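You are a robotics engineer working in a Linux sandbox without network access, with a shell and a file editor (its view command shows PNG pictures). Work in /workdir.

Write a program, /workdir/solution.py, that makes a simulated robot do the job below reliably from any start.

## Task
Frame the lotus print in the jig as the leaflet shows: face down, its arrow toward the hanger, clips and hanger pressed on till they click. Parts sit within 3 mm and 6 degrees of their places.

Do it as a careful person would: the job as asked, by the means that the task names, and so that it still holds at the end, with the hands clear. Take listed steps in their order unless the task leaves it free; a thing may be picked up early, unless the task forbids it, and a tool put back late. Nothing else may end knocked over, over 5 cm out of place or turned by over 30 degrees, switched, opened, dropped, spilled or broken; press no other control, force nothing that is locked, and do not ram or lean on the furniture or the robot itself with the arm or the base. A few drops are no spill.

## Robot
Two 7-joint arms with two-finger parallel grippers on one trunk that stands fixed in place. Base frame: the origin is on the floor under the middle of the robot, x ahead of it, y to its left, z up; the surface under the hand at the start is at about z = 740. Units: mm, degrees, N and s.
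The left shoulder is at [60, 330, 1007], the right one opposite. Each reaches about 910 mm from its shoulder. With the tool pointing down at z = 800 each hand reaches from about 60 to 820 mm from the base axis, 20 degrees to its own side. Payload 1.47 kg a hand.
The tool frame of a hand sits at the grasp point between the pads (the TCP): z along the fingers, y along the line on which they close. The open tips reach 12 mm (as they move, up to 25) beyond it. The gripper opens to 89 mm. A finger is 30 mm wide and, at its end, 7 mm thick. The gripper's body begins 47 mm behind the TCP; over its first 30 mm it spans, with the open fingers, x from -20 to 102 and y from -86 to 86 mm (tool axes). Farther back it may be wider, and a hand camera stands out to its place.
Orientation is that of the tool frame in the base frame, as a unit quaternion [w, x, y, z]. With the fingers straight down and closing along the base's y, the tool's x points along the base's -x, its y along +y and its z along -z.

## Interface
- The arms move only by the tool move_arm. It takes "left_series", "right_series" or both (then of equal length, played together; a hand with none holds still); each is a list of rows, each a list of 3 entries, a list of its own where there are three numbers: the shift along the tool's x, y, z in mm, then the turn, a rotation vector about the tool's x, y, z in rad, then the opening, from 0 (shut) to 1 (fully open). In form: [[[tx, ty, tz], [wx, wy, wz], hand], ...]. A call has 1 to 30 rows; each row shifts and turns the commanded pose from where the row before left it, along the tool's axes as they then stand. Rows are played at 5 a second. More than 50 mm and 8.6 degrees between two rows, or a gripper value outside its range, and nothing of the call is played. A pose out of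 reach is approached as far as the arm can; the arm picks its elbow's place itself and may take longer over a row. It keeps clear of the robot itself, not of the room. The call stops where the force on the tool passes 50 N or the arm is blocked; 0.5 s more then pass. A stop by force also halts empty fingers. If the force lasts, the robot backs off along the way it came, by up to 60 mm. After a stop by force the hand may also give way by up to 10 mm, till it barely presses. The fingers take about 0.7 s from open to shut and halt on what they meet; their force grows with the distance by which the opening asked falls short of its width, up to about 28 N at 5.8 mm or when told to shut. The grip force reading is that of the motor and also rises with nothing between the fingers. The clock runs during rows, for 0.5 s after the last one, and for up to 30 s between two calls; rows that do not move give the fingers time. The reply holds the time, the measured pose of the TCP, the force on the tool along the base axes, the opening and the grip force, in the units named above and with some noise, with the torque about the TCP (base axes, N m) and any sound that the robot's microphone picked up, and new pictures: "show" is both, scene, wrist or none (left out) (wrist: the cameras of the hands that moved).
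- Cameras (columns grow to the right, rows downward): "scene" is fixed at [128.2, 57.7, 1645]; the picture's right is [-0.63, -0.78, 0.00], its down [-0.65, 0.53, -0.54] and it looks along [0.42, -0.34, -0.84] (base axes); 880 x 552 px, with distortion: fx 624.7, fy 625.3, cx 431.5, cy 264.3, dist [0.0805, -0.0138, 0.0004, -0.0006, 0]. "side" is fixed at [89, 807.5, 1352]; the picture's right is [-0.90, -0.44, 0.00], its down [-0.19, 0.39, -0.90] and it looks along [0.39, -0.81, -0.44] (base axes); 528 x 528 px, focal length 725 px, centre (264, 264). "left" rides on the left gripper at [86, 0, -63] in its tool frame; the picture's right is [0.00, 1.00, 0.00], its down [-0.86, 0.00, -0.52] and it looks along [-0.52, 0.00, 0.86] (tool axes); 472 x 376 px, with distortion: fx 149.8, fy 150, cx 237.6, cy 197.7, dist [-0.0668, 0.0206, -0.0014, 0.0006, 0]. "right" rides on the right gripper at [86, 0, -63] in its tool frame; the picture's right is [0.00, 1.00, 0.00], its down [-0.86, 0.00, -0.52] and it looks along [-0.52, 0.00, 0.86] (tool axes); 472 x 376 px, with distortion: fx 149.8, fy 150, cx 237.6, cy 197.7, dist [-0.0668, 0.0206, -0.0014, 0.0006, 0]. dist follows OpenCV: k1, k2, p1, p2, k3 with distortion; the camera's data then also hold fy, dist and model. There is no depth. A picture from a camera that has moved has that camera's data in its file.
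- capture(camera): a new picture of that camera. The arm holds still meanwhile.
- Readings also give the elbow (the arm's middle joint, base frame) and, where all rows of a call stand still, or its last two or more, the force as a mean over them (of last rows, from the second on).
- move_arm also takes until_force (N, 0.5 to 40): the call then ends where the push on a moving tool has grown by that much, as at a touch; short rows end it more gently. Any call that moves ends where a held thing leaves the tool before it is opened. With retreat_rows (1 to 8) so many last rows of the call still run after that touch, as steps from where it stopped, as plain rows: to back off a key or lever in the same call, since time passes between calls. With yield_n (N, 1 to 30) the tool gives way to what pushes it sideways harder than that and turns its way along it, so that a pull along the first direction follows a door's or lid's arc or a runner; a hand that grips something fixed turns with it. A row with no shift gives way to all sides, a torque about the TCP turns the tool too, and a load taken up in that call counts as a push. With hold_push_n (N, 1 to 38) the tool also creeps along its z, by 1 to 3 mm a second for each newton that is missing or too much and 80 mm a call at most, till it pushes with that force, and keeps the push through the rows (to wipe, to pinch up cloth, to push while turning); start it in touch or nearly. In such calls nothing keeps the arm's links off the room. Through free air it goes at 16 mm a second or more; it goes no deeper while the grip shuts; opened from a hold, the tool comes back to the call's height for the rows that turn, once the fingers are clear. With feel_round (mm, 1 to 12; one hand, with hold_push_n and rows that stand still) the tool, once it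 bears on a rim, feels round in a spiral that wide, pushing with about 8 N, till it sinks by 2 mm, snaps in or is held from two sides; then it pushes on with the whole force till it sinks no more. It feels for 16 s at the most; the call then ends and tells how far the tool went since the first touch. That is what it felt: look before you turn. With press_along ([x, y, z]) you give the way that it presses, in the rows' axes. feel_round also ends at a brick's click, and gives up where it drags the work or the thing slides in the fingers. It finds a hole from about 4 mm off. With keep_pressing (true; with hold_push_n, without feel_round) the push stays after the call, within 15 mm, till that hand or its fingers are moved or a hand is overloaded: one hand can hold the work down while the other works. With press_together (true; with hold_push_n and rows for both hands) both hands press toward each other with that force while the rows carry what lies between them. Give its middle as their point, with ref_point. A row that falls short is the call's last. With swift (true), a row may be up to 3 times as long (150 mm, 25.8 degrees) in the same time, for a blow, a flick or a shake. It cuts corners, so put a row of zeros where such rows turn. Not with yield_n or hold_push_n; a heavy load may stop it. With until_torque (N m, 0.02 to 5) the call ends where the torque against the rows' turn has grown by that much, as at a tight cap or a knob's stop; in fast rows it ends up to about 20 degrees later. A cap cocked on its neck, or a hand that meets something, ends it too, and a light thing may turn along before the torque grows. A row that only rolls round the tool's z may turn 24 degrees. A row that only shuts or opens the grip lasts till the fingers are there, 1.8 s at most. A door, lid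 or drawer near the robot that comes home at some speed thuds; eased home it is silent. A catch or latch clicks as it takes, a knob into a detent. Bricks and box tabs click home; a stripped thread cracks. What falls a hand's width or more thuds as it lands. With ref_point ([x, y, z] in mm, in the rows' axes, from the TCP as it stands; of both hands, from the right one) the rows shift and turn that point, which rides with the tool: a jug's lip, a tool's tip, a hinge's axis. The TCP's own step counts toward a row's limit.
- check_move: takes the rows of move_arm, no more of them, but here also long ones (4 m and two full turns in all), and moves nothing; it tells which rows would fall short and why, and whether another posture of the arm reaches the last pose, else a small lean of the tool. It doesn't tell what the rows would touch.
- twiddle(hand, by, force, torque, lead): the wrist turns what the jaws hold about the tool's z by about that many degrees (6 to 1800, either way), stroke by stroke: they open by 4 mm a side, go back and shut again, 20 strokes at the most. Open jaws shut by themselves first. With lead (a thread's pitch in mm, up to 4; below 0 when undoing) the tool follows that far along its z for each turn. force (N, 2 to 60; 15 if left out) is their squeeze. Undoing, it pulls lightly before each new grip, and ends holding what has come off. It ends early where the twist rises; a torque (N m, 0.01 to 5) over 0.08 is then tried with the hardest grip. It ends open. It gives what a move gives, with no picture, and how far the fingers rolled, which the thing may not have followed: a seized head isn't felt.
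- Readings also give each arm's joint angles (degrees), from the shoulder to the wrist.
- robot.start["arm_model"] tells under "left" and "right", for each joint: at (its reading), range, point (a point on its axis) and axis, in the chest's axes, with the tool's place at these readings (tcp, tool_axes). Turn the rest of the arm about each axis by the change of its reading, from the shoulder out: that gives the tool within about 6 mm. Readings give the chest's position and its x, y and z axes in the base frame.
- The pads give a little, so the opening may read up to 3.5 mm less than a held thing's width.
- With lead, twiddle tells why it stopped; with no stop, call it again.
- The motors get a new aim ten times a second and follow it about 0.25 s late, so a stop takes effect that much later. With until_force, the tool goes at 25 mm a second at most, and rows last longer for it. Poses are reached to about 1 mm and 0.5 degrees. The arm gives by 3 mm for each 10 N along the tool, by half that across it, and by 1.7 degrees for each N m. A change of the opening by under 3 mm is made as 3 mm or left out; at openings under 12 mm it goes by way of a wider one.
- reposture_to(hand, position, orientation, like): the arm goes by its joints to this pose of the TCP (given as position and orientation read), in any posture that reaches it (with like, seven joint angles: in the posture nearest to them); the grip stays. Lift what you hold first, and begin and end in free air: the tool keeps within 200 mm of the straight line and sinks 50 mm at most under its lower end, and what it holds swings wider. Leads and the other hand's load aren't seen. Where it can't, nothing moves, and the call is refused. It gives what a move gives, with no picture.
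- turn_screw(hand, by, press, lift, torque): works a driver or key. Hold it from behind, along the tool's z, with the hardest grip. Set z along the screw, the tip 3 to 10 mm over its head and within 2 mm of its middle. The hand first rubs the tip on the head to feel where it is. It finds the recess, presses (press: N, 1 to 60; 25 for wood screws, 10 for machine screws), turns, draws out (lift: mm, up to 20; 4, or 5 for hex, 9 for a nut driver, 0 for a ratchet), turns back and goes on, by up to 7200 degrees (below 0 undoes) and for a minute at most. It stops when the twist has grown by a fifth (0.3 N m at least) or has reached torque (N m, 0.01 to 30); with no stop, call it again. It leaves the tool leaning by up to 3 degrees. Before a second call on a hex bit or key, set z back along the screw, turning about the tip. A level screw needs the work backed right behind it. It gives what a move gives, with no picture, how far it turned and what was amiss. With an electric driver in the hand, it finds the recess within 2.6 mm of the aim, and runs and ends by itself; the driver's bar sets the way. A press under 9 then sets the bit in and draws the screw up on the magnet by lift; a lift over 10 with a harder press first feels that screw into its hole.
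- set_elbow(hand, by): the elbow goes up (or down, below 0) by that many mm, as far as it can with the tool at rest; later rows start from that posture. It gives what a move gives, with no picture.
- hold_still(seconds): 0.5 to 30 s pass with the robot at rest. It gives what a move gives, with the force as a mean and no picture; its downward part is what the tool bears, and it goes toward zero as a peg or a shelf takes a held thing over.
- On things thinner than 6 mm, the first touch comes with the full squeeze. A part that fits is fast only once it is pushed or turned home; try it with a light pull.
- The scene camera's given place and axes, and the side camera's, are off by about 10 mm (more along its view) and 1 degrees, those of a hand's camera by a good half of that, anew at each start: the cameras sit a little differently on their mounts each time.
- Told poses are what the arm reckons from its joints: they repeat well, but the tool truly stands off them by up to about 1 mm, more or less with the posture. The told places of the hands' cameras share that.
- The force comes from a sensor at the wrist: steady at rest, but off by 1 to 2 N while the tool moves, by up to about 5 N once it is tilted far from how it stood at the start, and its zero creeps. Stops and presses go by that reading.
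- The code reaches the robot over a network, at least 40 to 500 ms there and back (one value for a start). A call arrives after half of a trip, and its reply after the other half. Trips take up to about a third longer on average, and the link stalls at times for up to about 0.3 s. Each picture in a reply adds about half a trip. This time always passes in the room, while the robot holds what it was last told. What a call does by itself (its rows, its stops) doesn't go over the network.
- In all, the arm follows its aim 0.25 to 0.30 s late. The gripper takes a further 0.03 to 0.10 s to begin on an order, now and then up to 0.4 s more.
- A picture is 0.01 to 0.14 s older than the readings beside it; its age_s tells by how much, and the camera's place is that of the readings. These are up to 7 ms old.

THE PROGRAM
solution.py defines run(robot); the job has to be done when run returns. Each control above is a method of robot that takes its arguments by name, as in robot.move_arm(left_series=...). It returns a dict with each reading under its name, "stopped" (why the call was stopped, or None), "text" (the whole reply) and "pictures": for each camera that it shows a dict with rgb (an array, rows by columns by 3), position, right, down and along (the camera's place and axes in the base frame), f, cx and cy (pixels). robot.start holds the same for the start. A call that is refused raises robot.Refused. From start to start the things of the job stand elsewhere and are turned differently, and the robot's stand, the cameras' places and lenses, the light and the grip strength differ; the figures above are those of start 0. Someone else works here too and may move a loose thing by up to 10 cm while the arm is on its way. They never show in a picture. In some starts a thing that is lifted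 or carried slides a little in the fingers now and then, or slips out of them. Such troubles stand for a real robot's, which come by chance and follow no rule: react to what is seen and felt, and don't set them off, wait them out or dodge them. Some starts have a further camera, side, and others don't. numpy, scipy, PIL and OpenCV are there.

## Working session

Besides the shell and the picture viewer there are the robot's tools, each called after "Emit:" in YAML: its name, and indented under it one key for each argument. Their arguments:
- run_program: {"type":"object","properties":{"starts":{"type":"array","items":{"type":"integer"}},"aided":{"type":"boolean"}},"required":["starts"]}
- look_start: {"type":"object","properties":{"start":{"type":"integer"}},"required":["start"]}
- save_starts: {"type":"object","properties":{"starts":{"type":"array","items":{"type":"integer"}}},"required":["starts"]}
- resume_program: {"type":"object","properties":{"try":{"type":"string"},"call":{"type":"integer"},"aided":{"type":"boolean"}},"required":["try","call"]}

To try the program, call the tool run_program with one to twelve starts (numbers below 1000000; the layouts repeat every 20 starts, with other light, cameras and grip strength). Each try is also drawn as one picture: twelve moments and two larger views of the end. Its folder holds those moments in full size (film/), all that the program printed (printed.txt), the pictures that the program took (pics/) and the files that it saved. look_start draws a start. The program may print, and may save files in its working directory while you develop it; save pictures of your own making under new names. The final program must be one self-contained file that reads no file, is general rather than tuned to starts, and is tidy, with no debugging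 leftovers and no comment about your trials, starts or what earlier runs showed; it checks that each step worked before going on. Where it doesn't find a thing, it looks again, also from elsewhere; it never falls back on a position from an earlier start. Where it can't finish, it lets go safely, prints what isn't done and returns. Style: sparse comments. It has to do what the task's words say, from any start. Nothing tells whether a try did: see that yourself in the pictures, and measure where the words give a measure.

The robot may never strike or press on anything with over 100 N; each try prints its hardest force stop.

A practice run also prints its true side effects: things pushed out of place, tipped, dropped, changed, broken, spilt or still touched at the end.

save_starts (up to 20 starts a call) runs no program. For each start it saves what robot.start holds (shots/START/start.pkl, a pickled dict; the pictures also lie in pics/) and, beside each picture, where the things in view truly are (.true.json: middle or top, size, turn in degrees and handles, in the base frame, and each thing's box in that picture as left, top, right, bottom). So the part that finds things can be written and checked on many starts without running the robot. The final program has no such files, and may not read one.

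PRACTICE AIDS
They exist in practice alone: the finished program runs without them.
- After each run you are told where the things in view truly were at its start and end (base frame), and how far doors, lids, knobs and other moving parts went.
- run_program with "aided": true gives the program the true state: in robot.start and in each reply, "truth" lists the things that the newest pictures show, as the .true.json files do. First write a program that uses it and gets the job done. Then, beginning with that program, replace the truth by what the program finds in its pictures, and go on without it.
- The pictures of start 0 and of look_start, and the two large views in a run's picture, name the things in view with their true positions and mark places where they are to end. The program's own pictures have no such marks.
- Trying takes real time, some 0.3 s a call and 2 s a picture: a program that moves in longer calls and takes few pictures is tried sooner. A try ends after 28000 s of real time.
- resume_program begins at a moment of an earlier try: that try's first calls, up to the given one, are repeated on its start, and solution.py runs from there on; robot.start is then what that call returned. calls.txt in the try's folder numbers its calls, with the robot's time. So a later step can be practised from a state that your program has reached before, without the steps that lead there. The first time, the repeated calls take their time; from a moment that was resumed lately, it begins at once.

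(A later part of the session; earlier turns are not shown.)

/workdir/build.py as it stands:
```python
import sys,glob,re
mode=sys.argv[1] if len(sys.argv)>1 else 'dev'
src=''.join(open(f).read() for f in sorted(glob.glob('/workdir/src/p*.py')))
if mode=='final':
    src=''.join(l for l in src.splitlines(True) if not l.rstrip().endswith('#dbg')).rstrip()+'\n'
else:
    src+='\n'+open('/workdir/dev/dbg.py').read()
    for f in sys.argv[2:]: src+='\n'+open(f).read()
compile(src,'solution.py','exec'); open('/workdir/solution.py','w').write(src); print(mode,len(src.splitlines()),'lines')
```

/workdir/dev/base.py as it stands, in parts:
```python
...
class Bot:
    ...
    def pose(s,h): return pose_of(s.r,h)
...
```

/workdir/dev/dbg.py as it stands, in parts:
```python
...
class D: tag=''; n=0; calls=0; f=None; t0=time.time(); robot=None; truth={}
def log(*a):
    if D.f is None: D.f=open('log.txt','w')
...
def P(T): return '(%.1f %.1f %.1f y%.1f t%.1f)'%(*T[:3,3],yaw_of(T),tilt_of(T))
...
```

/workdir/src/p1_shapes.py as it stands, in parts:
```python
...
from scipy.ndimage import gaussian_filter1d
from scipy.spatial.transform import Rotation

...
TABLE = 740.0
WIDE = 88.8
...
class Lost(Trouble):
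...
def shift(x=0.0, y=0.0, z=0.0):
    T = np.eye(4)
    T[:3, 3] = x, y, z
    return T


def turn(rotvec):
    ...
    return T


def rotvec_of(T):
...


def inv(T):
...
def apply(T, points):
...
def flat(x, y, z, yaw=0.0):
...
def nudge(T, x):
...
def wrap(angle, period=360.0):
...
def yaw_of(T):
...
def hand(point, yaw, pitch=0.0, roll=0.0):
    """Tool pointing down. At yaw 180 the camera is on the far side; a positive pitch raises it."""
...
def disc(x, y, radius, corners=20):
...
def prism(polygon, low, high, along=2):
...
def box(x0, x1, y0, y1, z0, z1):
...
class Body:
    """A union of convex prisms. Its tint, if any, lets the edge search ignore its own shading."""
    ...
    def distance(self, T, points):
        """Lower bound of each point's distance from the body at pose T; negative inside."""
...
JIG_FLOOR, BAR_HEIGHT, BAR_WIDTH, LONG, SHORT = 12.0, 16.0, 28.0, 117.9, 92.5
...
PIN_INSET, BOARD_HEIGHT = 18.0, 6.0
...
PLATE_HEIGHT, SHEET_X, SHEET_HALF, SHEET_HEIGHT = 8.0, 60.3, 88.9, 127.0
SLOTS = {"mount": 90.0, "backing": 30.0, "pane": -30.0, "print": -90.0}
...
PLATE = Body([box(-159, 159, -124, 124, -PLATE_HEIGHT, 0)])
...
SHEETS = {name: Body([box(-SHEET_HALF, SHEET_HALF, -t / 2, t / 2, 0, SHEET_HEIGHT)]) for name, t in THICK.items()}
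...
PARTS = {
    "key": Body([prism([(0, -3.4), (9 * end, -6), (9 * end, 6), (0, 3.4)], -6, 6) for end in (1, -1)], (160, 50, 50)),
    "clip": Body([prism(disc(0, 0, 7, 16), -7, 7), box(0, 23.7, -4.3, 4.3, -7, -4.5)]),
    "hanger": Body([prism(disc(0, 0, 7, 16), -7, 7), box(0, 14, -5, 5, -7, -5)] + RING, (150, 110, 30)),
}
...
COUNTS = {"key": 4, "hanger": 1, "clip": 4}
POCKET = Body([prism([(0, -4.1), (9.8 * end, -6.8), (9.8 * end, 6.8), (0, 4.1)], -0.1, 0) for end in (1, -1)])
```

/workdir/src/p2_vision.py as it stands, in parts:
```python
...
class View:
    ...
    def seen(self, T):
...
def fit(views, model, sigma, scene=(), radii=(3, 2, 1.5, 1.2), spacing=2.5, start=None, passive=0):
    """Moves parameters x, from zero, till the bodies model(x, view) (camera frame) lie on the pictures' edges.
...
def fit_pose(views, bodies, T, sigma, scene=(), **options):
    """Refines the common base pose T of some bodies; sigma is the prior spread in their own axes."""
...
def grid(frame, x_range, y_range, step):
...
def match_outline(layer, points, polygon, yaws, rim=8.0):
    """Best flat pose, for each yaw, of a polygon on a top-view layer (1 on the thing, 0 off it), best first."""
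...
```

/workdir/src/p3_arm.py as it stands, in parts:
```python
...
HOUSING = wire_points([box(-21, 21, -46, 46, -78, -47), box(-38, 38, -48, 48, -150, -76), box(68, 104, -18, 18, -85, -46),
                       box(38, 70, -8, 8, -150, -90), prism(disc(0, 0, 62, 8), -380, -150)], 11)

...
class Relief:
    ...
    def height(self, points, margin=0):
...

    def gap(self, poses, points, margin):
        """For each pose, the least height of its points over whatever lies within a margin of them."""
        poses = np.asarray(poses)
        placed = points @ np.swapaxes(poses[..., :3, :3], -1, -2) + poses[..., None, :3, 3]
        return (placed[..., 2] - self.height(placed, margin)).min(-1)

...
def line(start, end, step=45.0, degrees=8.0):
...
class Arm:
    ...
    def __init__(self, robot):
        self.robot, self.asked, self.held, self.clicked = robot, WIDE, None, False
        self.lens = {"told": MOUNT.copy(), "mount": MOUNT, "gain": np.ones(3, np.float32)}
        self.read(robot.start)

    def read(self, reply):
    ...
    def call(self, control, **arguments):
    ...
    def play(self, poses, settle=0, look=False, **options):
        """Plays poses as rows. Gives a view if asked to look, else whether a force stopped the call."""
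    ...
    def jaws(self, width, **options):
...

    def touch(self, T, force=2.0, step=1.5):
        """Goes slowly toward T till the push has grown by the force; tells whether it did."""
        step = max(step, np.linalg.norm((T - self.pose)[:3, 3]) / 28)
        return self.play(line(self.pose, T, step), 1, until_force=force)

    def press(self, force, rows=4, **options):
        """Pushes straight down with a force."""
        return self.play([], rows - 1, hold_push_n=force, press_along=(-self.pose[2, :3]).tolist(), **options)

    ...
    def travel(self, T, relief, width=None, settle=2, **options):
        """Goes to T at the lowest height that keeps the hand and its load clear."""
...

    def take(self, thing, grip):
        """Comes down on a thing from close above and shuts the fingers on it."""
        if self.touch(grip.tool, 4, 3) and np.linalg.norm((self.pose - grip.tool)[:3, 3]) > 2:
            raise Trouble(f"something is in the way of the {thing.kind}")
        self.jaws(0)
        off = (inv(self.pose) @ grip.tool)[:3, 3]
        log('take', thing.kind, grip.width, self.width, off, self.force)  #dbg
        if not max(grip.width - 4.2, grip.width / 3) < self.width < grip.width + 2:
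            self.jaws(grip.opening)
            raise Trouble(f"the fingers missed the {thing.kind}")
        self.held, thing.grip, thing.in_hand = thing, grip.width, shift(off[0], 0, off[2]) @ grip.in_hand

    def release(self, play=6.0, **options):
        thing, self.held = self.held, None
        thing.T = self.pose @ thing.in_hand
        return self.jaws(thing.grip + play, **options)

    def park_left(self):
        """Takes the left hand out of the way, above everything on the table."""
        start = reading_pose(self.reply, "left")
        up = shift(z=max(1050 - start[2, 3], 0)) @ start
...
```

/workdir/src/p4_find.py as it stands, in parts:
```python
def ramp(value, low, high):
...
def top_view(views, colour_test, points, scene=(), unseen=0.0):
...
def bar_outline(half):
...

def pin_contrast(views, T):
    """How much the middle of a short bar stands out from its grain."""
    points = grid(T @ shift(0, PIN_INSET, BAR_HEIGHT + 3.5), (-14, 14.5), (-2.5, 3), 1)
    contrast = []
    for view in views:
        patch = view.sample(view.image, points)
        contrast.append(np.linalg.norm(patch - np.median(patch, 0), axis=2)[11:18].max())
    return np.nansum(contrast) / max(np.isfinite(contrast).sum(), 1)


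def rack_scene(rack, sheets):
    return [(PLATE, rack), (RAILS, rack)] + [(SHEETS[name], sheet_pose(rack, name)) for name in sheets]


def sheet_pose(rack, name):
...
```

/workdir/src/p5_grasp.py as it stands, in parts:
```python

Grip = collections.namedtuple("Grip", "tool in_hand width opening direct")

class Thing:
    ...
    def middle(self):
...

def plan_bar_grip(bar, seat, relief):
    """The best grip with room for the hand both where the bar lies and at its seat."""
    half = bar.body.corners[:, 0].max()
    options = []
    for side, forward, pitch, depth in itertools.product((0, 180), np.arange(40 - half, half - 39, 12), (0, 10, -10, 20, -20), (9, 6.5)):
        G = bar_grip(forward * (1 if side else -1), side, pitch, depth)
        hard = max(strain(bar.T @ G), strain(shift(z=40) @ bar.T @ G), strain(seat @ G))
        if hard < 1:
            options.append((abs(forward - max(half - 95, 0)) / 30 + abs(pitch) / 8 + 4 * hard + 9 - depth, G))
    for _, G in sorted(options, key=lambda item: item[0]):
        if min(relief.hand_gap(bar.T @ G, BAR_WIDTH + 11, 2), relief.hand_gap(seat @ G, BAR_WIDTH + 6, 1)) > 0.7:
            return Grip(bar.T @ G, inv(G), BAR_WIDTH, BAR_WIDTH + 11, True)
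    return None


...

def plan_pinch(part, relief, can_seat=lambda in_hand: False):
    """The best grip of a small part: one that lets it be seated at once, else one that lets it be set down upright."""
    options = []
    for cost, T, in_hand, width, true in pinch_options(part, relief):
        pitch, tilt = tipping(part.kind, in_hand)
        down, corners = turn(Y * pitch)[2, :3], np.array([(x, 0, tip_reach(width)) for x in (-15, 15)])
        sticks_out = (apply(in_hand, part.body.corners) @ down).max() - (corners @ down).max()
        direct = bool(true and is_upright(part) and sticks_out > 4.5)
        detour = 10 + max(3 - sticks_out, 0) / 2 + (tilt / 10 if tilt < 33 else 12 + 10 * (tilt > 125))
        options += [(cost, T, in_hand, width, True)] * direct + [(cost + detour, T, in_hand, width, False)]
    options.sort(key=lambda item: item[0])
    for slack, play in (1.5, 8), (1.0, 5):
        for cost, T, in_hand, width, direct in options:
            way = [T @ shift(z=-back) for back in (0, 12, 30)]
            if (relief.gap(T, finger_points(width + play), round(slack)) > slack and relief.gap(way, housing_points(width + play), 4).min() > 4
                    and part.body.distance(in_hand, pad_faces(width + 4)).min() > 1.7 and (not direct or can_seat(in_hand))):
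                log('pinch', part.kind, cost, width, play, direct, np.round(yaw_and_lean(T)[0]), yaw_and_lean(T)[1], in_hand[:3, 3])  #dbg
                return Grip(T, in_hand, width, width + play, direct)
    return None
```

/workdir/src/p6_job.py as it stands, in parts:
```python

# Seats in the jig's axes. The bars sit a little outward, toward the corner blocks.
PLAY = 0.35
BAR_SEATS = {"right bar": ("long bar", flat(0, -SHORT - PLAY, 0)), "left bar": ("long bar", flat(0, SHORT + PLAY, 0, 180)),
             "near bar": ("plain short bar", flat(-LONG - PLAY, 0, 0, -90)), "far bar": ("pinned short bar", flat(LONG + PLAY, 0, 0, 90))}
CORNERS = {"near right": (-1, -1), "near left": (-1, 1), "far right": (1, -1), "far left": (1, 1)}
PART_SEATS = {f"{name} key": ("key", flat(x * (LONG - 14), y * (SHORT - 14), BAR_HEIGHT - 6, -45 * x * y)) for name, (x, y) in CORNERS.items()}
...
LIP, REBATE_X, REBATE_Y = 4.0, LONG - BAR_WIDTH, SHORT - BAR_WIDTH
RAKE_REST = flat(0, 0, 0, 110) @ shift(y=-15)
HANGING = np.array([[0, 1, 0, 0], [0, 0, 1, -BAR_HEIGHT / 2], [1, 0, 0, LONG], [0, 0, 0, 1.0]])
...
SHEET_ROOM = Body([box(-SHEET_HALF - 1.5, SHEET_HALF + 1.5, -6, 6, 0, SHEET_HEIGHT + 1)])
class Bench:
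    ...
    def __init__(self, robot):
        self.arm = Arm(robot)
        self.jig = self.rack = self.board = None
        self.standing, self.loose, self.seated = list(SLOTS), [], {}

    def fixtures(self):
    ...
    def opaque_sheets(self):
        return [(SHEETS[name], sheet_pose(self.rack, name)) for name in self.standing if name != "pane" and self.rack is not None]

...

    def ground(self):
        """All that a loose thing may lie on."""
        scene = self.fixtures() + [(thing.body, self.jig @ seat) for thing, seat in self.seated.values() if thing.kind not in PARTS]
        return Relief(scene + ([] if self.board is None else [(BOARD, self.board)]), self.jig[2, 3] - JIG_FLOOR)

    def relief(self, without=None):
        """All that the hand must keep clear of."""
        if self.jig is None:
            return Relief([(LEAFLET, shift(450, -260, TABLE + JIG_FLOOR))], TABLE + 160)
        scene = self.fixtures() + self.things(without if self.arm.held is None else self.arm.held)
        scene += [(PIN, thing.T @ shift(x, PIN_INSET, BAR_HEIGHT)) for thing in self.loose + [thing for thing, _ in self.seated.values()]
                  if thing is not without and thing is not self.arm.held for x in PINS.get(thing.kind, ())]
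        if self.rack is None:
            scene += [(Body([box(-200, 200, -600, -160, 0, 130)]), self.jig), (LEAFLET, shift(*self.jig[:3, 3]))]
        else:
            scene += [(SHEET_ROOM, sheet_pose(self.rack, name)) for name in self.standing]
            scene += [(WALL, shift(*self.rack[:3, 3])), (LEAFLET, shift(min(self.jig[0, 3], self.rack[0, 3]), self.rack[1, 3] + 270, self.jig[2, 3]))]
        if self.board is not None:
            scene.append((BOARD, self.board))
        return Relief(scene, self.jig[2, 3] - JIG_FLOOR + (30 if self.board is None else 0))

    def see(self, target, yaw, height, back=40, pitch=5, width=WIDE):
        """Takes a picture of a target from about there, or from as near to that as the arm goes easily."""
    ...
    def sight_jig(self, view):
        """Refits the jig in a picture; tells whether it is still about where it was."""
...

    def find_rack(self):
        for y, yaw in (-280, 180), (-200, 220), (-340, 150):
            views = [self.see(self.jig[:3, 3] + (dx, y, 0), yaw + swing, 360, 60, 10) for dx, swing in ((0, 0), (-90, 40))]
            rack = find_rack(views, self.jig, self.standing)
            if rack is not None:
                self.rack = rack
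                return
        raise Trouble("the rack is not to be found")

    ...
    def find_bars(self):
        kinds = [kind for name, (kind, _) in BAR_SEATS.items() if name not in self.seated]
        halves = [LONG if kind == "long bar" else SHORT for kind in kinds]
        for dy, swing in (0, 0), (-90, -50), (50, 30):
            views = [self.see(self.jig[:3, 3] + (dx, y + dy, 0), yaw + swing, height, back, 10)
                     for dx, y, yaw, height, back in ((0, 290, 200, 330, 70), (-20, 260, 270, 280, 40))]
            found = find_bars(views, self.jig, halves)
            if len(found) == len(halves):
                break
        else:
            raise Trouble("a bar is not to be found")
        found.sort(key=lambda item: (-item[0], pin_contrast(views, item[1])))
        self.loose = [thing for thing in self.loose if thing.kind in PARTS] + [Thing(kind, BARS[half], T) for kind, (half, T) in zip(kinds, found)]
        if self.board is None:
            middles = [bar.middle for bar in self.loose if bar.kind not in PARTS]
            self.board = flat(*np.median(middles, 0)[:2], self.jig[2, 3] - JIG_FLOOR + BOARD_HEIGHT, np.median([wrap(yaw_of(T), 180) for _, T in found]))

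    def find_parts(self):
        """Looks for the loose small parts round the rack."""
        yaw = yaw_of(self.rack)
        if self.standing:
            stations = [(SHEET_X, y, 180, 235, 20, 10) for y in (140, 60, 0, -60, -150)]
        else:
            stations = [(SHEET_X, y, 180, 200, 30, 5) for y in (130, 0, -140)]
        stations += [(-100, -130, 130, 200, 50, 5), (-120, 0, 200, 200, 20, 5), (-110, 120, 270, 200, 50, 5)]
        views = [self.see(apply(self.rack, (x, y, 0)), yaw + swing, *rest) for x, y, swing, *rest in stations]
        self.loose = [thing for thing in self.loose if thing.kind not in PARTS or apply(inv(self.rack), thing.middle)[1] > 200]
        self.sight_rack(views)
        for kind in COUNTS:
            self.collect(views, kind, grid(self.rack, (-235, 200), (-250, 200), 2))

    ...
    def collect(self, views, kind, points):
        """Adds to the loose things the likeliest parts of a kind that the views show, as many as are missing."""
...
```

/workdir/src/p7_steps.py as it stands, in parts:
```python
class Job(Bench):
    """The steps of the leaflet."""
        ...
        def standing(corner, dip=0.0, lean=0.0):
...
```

```bash
cd /workdir && cat > dev/r4.py <<'E'
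def run(robot):
    job=Job(robot); arm=job.arm; arm.park_left()
    arm.travel(hand((480,-250,900),180),job.relief())
    rng=np.random.default_rng(0)
    def raw(rows,**o):
        p0=arm.pose.copy()
        arm.call('move_arm',right_series=[[list(map(float,r)),[0,0,0],1.0] for r in rows],**o)
        D.cmd=D.cmd@shift(*np.sum(rows,0))
        E=inv(D.cmd)@arm.pose
        log(len(rows),np.sum(rows,0),o,'e',E[:3,3],rotvec_of(E),arm.reply['time_s'])
    D.cmd=arm.pose.copy()
    for k in range(6): raw([(0,0,4),(0,0,0)])
    for k in range(4): raw([(0,0,-2)]*3+[(0,0,0)]*4)
    for k in range(3): raw([(0,0,0)]*4)
    for k in range(6): raw([(0.3,0,-3),(0,0,3),(0,0,0),(0,0,0)])
    for k in range(6): raw([(0,0.3,-3),(0,0,0),(0,0,1),(0,0,1),(0,0,1),(0,0,0)],until_force=3)
    for k in range(6): raw([(0,0,0.4)]*5+[(0,0,0)])
    for k in range(8): raw([(0.3,0,0),(0,0,0)])
    for k in range(4): raw([(0,0,-12),(0,0,0),(0,0,12),(0,0,0),(0,0,0)])
    for k in range(4): raw([(20,0,0),(0,20,0),(-20,0,0),(0,-20,0),(0,0,0),(0,0,0)])
E
python3 build.py dev dev/r4.py
```

```text
dev 1694 lines
```

Emit:
run_program:
  starts: [4]
  aided: true

```text
start 4: the program ran to its end; ended at 80 s after 49 calls; force stops 0; side effects: none; picture: runs/011_start4/film.png
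truly, at the start (base frame, mm): green framing jig middle [508.0, -190.0, 750.0], turned -90.0 degrees; long frame bar middle [497.0, 191.0, 756.0], turned -8.0 degrees; pinned short frame bar middle [488.0, 126.0, 756.0], turned -8.0 degrees; long frame bar middle [478.0, 61.0, 756.0], turned -8.0 degrees; plain short frame bar middle [469.0, -5.0, 754.0], turned -8.0 degrees; clear pane middle [568.0, -497.0, 812.0], turned 90.0 degrees; cream window mount middle [568.0, -377.0, 811.0], turned 90.0 degrees; lotus print middle [568.0, -557.0, 811.0], turned 90.0 degrees; brown backing board middle [568.0, -435.0, 811.0], turned 175.0 degrees; red dovetail key middle [354.0, -377.0, 754.0], turned 135.0 degrees; red dovetail key middle [371.0, -331.0, 746.0], turned -16.0 degrees; red dovetail key middle [452.0, -331.0, 746.0], turned -175.0 degrees; red dovetail key middle [388.0, -543.0, 754.0], turned 11.0 degrees; black frame clip middle [354.0, -418.0, 755.0], turned -156.0 degrees; black frame clip middle [576.0, -408.0, 755.0], turned 84.0 degrees; black frame clip middle [448.0, -468.0, 755.0], turned -159.0 degrees
truly, at the end (base frame, mm): green framing jig middle [508.0, -190.0, 750.0], turned -90.0 degrees; long frame bar middle [497.0, 191.0, 756.0], turned -8.0 degrees; pinned short frame bar middle [488.0, 126.0, 756.0], turned -8.0 degrees; long frame bar middle [478.0, 61.0, 756.0], turned -8.0 degrees; plain short frame bar middle [469.0, -5.0, 754.0], turned -8.0 degrees; clear pane middle [568.0, -497.0, 812.0], turned 90.0 degrees; cream window mount middle [568.0, -377.0, 811.0], turned 90.0 degrees; lotus print middle [568.0, -557.0, 811.0], turned 90.0 degrees; brown backing board middle [568.0, -435.0, 811.0], turned 175.0 degrees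; red dovetail key middle [354.0, -377.0, 754.0], turned 135.0 degrees; red dovetail key middle [371.0, -331.0, 746.0], turned -16.0 degrees; red dovetail key middle [452.0, -331.0, 746.0], turned -175.0 degrees; red dovetail key middle [388.0, -543.0, 754.0], turned 11.0 degrees; black frame clip middle [354.0, -418.0, 755.0], turned -156.0 degrees; black frame clip middle [576.0, -408.0, 755.0], turned 84.0 degrees; black frame clip middle [448.0, -468.0, 755.0], turned -159.0 degrees
```

```bash
cd /workdir && sed 's/  */ /g' runs/011_start4/log.txt | cut -c1-120
```

```text
[c3 p0] 2 [0 0 4] {} e [ 0.2 -0.29 0. ] [0. 0. 0.] 8.4
[c4 p0] 2 [0 0 4] {} e [ 0.1 0.72 -0.3 ] [0. 0. 0.] 9.5
[c5 p0] 2 [0 0 4] {} e [ 0.2 0.62 -0.4 ] [0. 0. 0.] 10.5
[c6 p0] 2 [0 0 4] {} e [ 0.2 0.53 -0.3 ] [0. 0. 0.] 11.6
[c7 p0] 2 [0 0 4] {} e [ 0.4 0.74 -0.3 ] [0. 0. 0.] 12.7
[c8 p0] 2 [0 0 4] {} e [-0. -0.35 -0.2 ] [0. 0. 0.] 13.7
[c9 p0] 7 [ 0 0 -6] {} e [ 0.4 0.43 -0.2 ] [0. 0. 0.] 15.8
[c10 p0] 7 [ 0 0 -6] {} e [ 0.3 0.42 -0.7 ] [0. 0. 0.] 17.8
[c11 p0] 7 [ 0 0 -6] {} e [ 0.1 0.31 -0.3 ] [0. 0. 0.] 19.9
[c12 p0] 7 [ 0 0 -6] {} e [-0.4 0.3 -0.1] [0. 0. 0.] 22.0
[c13 p0] 4 [0 0 0] {} e [-0.4 0.3 -0.1] [0. 0. 0.] 23.4
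[c14 p0] 4 [0 0 0] {} e [-0.4 0.3 -0.1] [0. 0. 0.] 24.9
[c15 p0] 4 [0 0 0] {} e [-0.4 0.3 -0.1] [0. 0. 0.] 26.4
[c16 p0] 4 [0.3 0. 0. ] {} e [-0.2 0.2 -0.9] [0. 0. 0.] 27.8
[c17 p0] 4 [0.3 0. 0. ] {} e [ 0. 0.2 -1. ] [0. 0. 0.] 29.3
[c18 p0] 4 [0.3 0. 0. ] {} e [-0.4 0.2 -0.5] [0. 0. 0.] 30.8
[c19 p0] 4 [0.3 0. 0. ] {} e [-0.2 0.3 -0.7] [0. 0. 0.] 32.2
[c20 p0] 4 [0.3 0. 0. ] {} e [-0.2 0.3 -0.2] [0. 0. 0.] 33.7
[c21 p0] 4 [0.3 0. 0. ] {} e [ 0. 0.4 -0.1] [0. 0. 0.] 35.1
[c22 p0] 6 [0. 0.3 0. ] {'until_force': 3} e [-0.1 0.3 -0. ] [0. 0. 0.] 37.0
[c23 p0] 6 [0. 0.3 0. ] {'until_force': 3} e [-0.1 0.2 0.3] [0. 0. 0.] 38.9
[c24 p0] 6 [0. 0.3 0. ] {'until_force': 3} e [ 0.5 0.29 -0.7 ] [0. 0. 0.] 40.7
[c25 p0] 6 [0. 0.3 0. ] {'until_force': 3} e [ 0.2 0.09 -0.6 ] [0. 0. 0.] 42.6
[c26 p0] 6 [0. 0.3 0. ] {'until_force': 3} e [-0.1 0.6 -0.2] [0. 0. 0.] 44.5
[c27 p0] 6 [0. 0.3 0. ] {'until_force': 3} e [-0.3 0.3 0.2] [0. 0. 0.] 46.3
[c28 p0] 6 [0. 0. 2.] {} e [ 0.1 0.4 -0.8] [0. 0. 0.] 48.2
[c29 p0] 6 [0. 0. 2.] {} e [-0.1 0.2 -0.8] [0. 0. 0.] 50.0
[c30 p0] 6 [0. 0. 2.] {} e [-0.1 0.31 -0.8 ] [0. 0. 0.] 51.9
[c31 p0] 6 [0. 0. 2.] {} e [-0.3 0.61 -0.6 ] [0. 0. 0.] 53.8
[c32 p0] 6 [0. 0. 2.] {} e [-0.1 0.32 -0.5 ] [0. 0. 0.] 55.6
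[c33 p0] 6 [0. 0. 2.] {} e [ 0. 0.52 -0.5 ] [0. 0. 0.] 57.5
[c34 p0] 2 [0.3 0. 0. ] {} e [-0.3 0.52 -0.6 ] [0. 0. 0.] 58.6
[c35 p0] 2 [0.3 0. 0. ] {} e [-0.2 0.32 -0.3 ] [0. 0. 0.] 59.6
[c36 p0] 2 [0.3 0. 0. ] {} e [-0.6 0.32 -0.4 ] [0. 0. 0.] 60.7
[c37 p0] 2 [0.3 0. 0. ] {} e [ 0.01 1.12 -0.31] [0. 0. 0.] 61.8
[c38 p0] 2 [0.3 0. 0. ] {} e [ 0.6 0.22 -0.4 ] [0. 0. 0.] 62.8
[c39 p0] 2 [0.3 0. 0. ] {} e [ 0.2 0.32 -0.3 ] [0. 0. 0.] 63.9
[c40 p0] 2 [0.3 0. 0. ] {} e [-0.1 0.32 -0.3 ] [0. 0. 0.] 64.9
[c41 p0] 2 [0.3 0. 0. ] {} e [ 0.21 1.01 -0.41] [0. 0. 0.] 66.0
[c42 p0] 5 [0 0 0] {} e [-0.8 0.32 -0.1 ] [0. 0. 0.] 67.7
[c43 p0] 5 [0 0 0] {} e [-0.8 0.32 -0.4 ] [0. 0. 0.] 69.3
[c44 p0] 5 [0 0 0] {} e [-0.5 0.12 -0.6 ] [0. 0. 0.] 71.0
[c45 p0] 5 [0 0 0] {} e [-0.1 0.02 0.3 ] [0. 0. 0.] 72.7
[c46 p0] 6 [0 0 0] {} e [-0.4 0.62 -0.5 ] [0. 0. 0.] 74.5
[c47 p0] 6 [0 0 0] {} e [-0.2 0.12 -0.3 ] [0. 0. 0.] 76.4
[c48 p0] 6 [0 0 0] {} e [-0.5 0.42 -0. ] [0. 0. 0.] 78.2
[c49 p0] 6 [0 0 0] {} e [ 0.01 0.71 -0.81] [0. 0. 0.] 80.1
```

```bash
cd /workdir && cat dev/t20.py dev/t9.py dev/t25.py; ls dev/*.pkl; ls runs/007_start9/views | wc -l
```

```text
exec(open('lib.py').read())
vs=load('009_start4')
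ims=[]
for n in (21,31):
    v=vs[n]; st=v.state
    items=[(JIG_BASE,st['jig']),(JIG_BLOCKS,st['jig'])]+[(BARS[LONG if k=='long bar' else SHORT],st['jig']@s) for k,s in st['seated'].values()]
    items+=[(BARS[LONG if k=='long bar' else SHORT],T) for k,T,_ in st['loose'] if 'bar' in k]
    ims.append(label(overlay(v,items,(60,60,410,300),2),n))
for n in (33,34):
    v=vs[n]; st=v.state
    items=[(JIG_BASE,st['jig']),(JIG_BLOCKS,st['jig'])]+[(BARS[LONG if k=='long bar' else SHORT],st['jig']@s) for k,s in st['seated'].values()]
    ims.append(label(overlay(v,items,(150,120,325,240),4),n))
montage(ims,2,'/workdir/v/a.png')
from lib import *
import lib; lib.log=lambda *a:0
cal=pickle.load(open('cal2.pkl','rb')); racks=pickle.load(open('rack.pkl','rb')); ims=[]; out={}
for r,(lens,jig) in list(cal.items()):
    V=load(r,lens,['rack0','lane','arrow','front']); rack=racks[r]; scene=[(JIG_BASE,jig),(JIG_BLOCKS,jig)]+rack_scene(rack,['mount','backing','print']); ground=Relief(scene[:3],jig[2,3]-12)
    G=grid(rack,(-225,230),(-230,190),2); G[...,2]=ground.height(G)+6; t0=time.time(); s=r[9:]; out[r]=[]
    for kind in PARTS:
        F=spot_parts(V,kind,G,scene[3:]); s+=' | '+kind[0]
        for st,p in F:
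            if st<0.3: continue
            T,sure=find_part(V,kind,p,scene,ground)
            t=[apart(t['centre'],p) for t in tr(V[-1],kind)]
            s+=' %.2f/%.2f%s'%(st,sure,'*' if t and min(t)<12 else '')
            if T is not None and sure>0.6 and st>0.4:
                out[r].append((kind,T))
                if kind!='key':
                    v=min([v for v in V if v.shows(p,scene)],key=lambda v:np.linalg.norm(v.camera[:3,3]-p)); ims.append(label(overlay(v,[(PARTS[kind],T)],around(v,p,16),4),'%s %.1f t%d'%(r[9:],sure,tilt_of(T))))
    print(s,'%.1fs'%(time.time()-t0))
montage(ims,12,'../v/a.png'); pickle.dump(out,open('parts.pkl','wb'))
exec(open('lib.py').read())
lay=pickle.load(open('layouts.pkl','rb'))
ims=[]
for n in (0,1,2,3,8,9,13,16,17,19):
    s=pickle.load(open('../shots/%d/start.pkl'%n,'rb')); p=s['pictures']['scene']
    v=View(p,None,88.8,{'told':np.eye(4),'mount':np.eye(4),'gain':np.ones(3,np.float32)})
    rack=lay[n][0]; G=grid(rack@shift(z=-8),(420,-300,),(600,-420),-3)
    uv=v.project(G).astype(np.float32); im=cv2.remap(p['rgb'],uv[...,0],uv[...,1],cv2.INTER_LINEAR)
    px=lambda x,y:(int((600-y)/3),int((420-x)/3))
    for y in (90,30,-30,-90): cv2.line(im,px(149,y),px(245,y),(255,0,255),1)
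    cv2.rectangle(im,px(159,124),px(-159,-124),(0,255,255),1)
    ims.append(label(im,n))
montage(ims,4,'/workdir/v/a.png')
dev/bars.pkl
dev/cal0.pkl
dev/cal1.pkl
dev/cal2.pkl
dev/layouts.pkl
dev/parts.pkl
dev/rack.pkl
26
```

```bash
cd /workdir && python3 - <<'E'
import re
def sub(f,a,b,n=1):
    s=open(f).read(); assert s.count(a)>=1,(f,a); open(f,'w').write(s.replace(a,b) if n==0 else s.replace(a,b,n))
def cut(f,a,b,new):
    s=open(f).read(); i=s.index(a); j=s.index(b,i) if b else len(s); open(f,'w').write(s[:i]+new+s[j:])
f='src/p1_shapes.py'
sub(f,'from scipy.spatial','from scipy.optimize import linprog\nfrom scipy.spatial')
cut(f,'POCKET = Body','\n\n' if False else None,'HALF_POCKETS = [Body([prism([(0, -4.1), (9.8 * end, -6.8), (9.8 * end, 6.8), (0, 4.1)], -0.1, 0)]) for end in (1, -1)]\nPOCKET = Body([half.prisms[0] for half in HALF_POCKETS])\n')
f='src/p3_arm.py'
sub(f,"box(38, 70, -8, 8, -150, -90), prism(disc(0, 0, 62, 8), -380, -150)], 11)","box(38, 70, -8, 8, -150, -90), box(-55, -38, -17, 17, -120, -77), prism(disc(0, 0, 62, 8), -380, -150)], 11)")
sub(f,'''    def gap(self, poses, points, margin):''','''    def resting(self, T, foot):
        """Where a thing that is about at pose T comes to rest on the points of its foot."""
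        level = flat(*T[:2, 3], 0, yaw_of(T))
        plane = linprog([1, *foot.mean(0)[:2]], -np.c_[np.ones(len(foot)), foot[:, :2]], -self.height(apply(level, foot)), bounds=(None, None)).x
        return level @ shift(z=plane[0]) @ turn(np.degrees(np.arctan([plane[2], -plane[1], 0])))

    def gap(self, poses, points, margin):''')
cut(f,'    def touch(self','    def press','''    def touch(self, *way, force=2.0, step=1.5):
        """Goes slowly through some poses till the push has grown by the force; tells whether it did."""
        legs = list(zip((self.pose,) + way, way))
        step = max(step, sum(np.linalg.norm((b - a)[:3, 3]) for a, b in legs) / (29 - len(legs)))
        return self.play([T for a, b in legs for T in line(a, b, step)], 1, until_force=force)

''')
cut(f,'    def take(self','    def release','''    def take(self, thing, grip):
        """Comes down on a thing from close above and shuts the fingers on it."""
        if self.touch(grip.tool, force=4, step=3) and np.linalg.norm((self.pose - grip.tool)[:3, 3]) > 2:
            self.failed.append(grip.tool)
            raise Lost(thing, "has something in its way")
        self.jaws(0)
        off = (inv(self.pose) @ grip.tool)[:3, 3]
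        log('take', thing.kind, grip.width, self.width, off, self.force)  #dbg
        if not max(grip.width - 4.2, grip.width / 3) < self.width < grip.width + 2:
            self.failed.append(grip.tool)
            self.jaws(grip.opening)
            raise Lost(thing, "was missed by the fingers")
        self.held, thing.grip, thing.in_hand = thing, grip.width, shift(off[0], 0, off[2]) @ grip.in_hand

    def untried(self, grips):
        """Leaves out the grips that are much like one that has failed."""
        return (grip for grip in grips if not any(
            np.linalg.norm((T - grip.tool)[:3, 3]) < 7 and np.linalg.norm(rotvec_of(inv(T) @ grip.tool)) < 10 for T in self.failed))

''')
sub(f,'''        self.robot, self.asked, self.held, self.clicked = robot, WIDE, None, False
''','''        self.robot, self.asked, self.held, self.clicked, self.failed = robot, WIDE, None, False, []
''')
f='src/p4_find.py'
cut(f,'def pin_contrast','def pin_contrast','''def find_fallen_bar(views, bar, others, ground, scene):
    """Pose of a bar that may have come down anyhow near its last place, or None."""
    half = bar.body.corners[:, 0].max()
    points = grid(shift(*bar.middle[:2], TABLE + 26), (-240, 240), (-240, 240), 2)
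    layer = top_view(views, is_bar, points)
    for other in others:
        layer[other.body.distance(other.T, points * (1, 1, 0) + Z * other.middle[2]) < 4] = 0.3
    foot, tries = grid(shift(), (12 - half, half - 11), (2, 31), 4).reshape(-1, 3), []
    for _, rough in match_outline(layer, points, bar_outline(half), range(0, 360, 4))[:3]:
        for flip in 0, 180:
            T = ground.resting(rough @ turn(Z * flip) @ shift(y=-15), foot)
            tries.append(fit_pose(views, [bar.body], T, [6, 6, 5, 8, 3, 3], scene, radii=(7, 5, 3, 2, 1.5, 1.2), spacing=3))
    T, share, _ = max(tries, key=lambda item: item[1])
    log('fallen bar', P(T), np.round([t[1] for t in tries], 2))  #dbg
    return T if share > 0.6 else None


''')
cut(f,'def rack_scene','def find_rack','''def sheet_pose(rack, name, slid=0.0):
    return rack @ shift(SHEET_X + slid, SLOTS[name])


def fit_rack(views, rack, sheets, scene=(), radii=(7, 5, 3, 2, 1.5, 1.2)):
    """Refits the rack; sheets tells how far each sheet in it has been slid along its rails."""
    opaque = [name for name in sheets if name != "pane"]

    def model(x, view):
        T = view.seen(nudge(rack, x))
        return [(PLATE, T)] + [(SHEETS[name], sheet_pose(T, name, sheets[name] + slid) @ turn(X * lean))
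                               for name, (slid, lean) in zip(opaque, x[6:].reshape(-1, 2))]

    x, share, tried = fit(views, model, [6, 6, 0.5, 0.02, 0.02, 3] + [0.5, 1.5] * len(opaque), scene, radii, 4)
    return nudge(rack, x), share @ tried / max(tried.sum(), 1), tried.sum()


def room_behind(views, rack, name, scene):
    """How far a sheet can slide back over table that is seen to be bare."""
    points = grid(rack @ shift(0, SLOTS[name], -PLATE_HEIGHT), (176, 262), (-10, 11), 2)
    bare = top_view(views, lambda a, b, light: ramp(-a, 0.04, 0.1), points, scene).mean(1) > 0.5
    return 168 + 2 * np.r_[bare, False].argmin() - SHEET_X - SHEET_HALF


''')
f='src/p5_grasp.py'
sub(f,'"tool in_hand width opening direct")','"tool in_hand width opening direct cost", defaults=(True, 0))')
cut(f,'def plan_bar_grip','    half =','''def bar_grips(bar, seat, relief):
    """Yields the grips, best first, with room for the hand both where the bar lies and at its seat."""
''')
sub(f,'''            return Grip(bar.T @ G, inv(G), BAR_WIDTH, BAR_WIDTH + 11, True)
    return None
''','''            yield Grip(bar.T @ G, inv(G), BAR_WIDTH, BAR_WIDTH + 11)
''')
cut(f,'def plan_pinch','    options = []','''def part_grips(part, relief, can_seat):
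    """Yields the grips of a small part, best first: those that let it be seated at once, then those that let it be set upright."""
''')
cut(f,"                log('pinch'",None,'''                yield Grip(T, in_hand, width, width + play, direct, cost + 8 - play)
''')
f='src/p6_job.py'
cut(f,'# Seats in','CORNERS =','''# Seats in the jig's axes.
BAR_SEATS = {"right bar": ("long bar", flat(0, -SHORT, 0)), "left bar": ("long bar", flat(0, SHORT, 0, 180)),
             "near bar": ("plain short bar", flat(-LONG, 0, 0, -90)), "far bar": ("pinned short bar", flat(LONG, 0, 0, 90))}
''')
cut(f,'RAKE_REST =','BOARD =','')
sub(f,'self.standing, self.loose, self.seated = list(SLOTS), [], {}','self.standing, self.room, self.loose, self.seated = dict.fromkeys(SLOTS, 0.0), {}, [], {}')
sub(f,'[(SHEETS[name], sheet_pose(self.rack, name)) for name in self.standing if name != "pane" and self.rack is not None]','[(SHEETS[name], sheet_pose(self.rack, name, slid)) for name, slid in self.standing.items() if name != "pane" and self.rack is not None]')
sub(f,'def relief(self, without=None):','def relief(self, without=None, sheets=True):')
sub(f,'[(SHEET_ROOM, sheet_pose(self.rack, name)) for name in self.standing]','[(SHEET_ROOM, sheet_pose(self.rack, name, slid)) for name, slid in self.standing.items() if sheets]')
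sub(f,'''    def ground(self):
        """All that a loose thing may lie on."""
        scene = self.fixtures() + [(thing.body, self.jig @ seat) for thing, seat in self.seated.values() if thing.kind not in PARTS]
''','''    def bars(self, without=None):
        return [thing for thing in self.loose + [thing for thing, _ in self.seated.values()] if "bar" in thing.kind and thing is not without]

    def ground(self, without=None):
        """All that a loose thing may lie on."""
        scene = self.fixtures() + [(thing.body, self.jig @ seat) for thing, seat in self.seated.values() if thing.kind not in PARTS]
        scene += [(bar.body, bar.T) for bar in self.bars(without) if bar in self.loose]
''')
sub(f,'''    def find_parts(self):''','''    def find_fallen_bar(self, bar):
        """Looks for a bar round the place where it was last."""
        for swing in 0, 50, -50:
            views = [self.see(bar.middle * (1, 1, 0) + Z * self.jig[2, 3], yaw + swing, height, 60, 10) for yaw, height in ((170, 300), (260, 240))]
            self.sight_jig(views[0])
            T = find_fallen_bar(views, bar, self.bars(bar), self.ground(bar), self.scene(bar))
            if T is not None:
                bar.T = T
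                return
        self.find_bars()

    def find_parts(self):''')
sub(f,'''        for kind in COUNTS:
            self.collect(views, kind, grid''','''        self.room = self.room or {name: room_behind(views, self.rack, name, self.scene()) for name in self.standing}
        for kind in COUNTS:
            self.collect(views, kind, grid''')
sub(f,'''            self.board = flat(*np.median(middles, 0)[:2], self.jig[2, 3] - JIG_FLOOR + BOARD_HEIGHT, np.median([wrap(yaw_of(T), 180) for _, T in found]))
''','''            self.board = flat(*np.median(middles, 0)[:2], self.jig[2, 3] - JIG_FLOOR + BOARD_HEIGHT, np.median([wrap(yaw_of(T), 180) for _, T in found]))
        for bar in self.bars():
            if bar in self.loose and abs(bar.T[2, 3] - self.board[2, 3]) < 3:
                bar.T = flat(*bar.T[:2, 3], self.board[2, 3], yaw_of(bar.T))
''')
E
grep -n "board\|Board" /workdir/v/all_truth.txt | head -3; grep "bar" v/all_truth.txt | head -12
```

```text
5:    brown backing board [618.0, -485.0, 811.0] [127.0, 178.0, 4.0] 174.0 90 [748.0, 875.0] 
22:    brown backing board [568.0, -535.0, 811.0] [127.0, 178.0, 4.0] 174.0 90 [748.0, 875.0] 
39:    brown backing board [668.0, -535.0, 811.0] [127.0, 178.0, 4.0] 176.0 90 [748.0, 875.0] 
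    long frame bar [513.0, 6.0, 756.0] [236.0, 34.0, 21.0] -1.0 0 [746.0, 767.0] 
    long frame bar [594.0, 140.0, 756.0] [236.0, 34.0, 21.0] -2.0 0 [746.0, 767.0] 
    pinned short frame bar [592.0, 74.0, 756.0] [185.0, 34.0, 21.0] -2.0 0 [746.0, 767.0] 
    plain short frame bar [589.0, -58.0, 754.0] [185.0, 34.0, 16.0] -2.0 0 [746.0, 762.0] 
    long frame bar [498.0, -39.0, 756.0] [236.0, 34.0, 21.0] -3.0 0 [746.0, 767.0] 
    long frame bar [506.0, 93.0, 756.0] [236.0, 34.0, 21.0] -3.0 0 [746.0, 767.0] 
    pinned short frame bar [502.0, 27.0, 756.0] [185.0, 34.0, 21.0] -3.0 0 [746.0, 767.0] 
    plain short frame bar [495.0, -105.0, 754.0] [185.0, 34.0, 16.0] -3.0 0 [746.0, 762.0] 
    long frame bar [643.0, -34.0, 756.0] [236.0, 34.0, 21.0] -9.0 0 [746.0, 767.0] 
    long frame bar [664.0, 96.0, 756.0] [236.0, 34.0, 21.0] -9.0 0 [746.0, 767.0] 
    pinned short frame bar [639.0, 31.0, 756.0] [185.0, 34.0, 21.0] 172.0 0 [746.0, 767.0] 
    plain short frame bar [633.0, -99.0, 754.0] [185.0, 34.0, 16.0] -9.0 0 [746.0, 762.0] 
```

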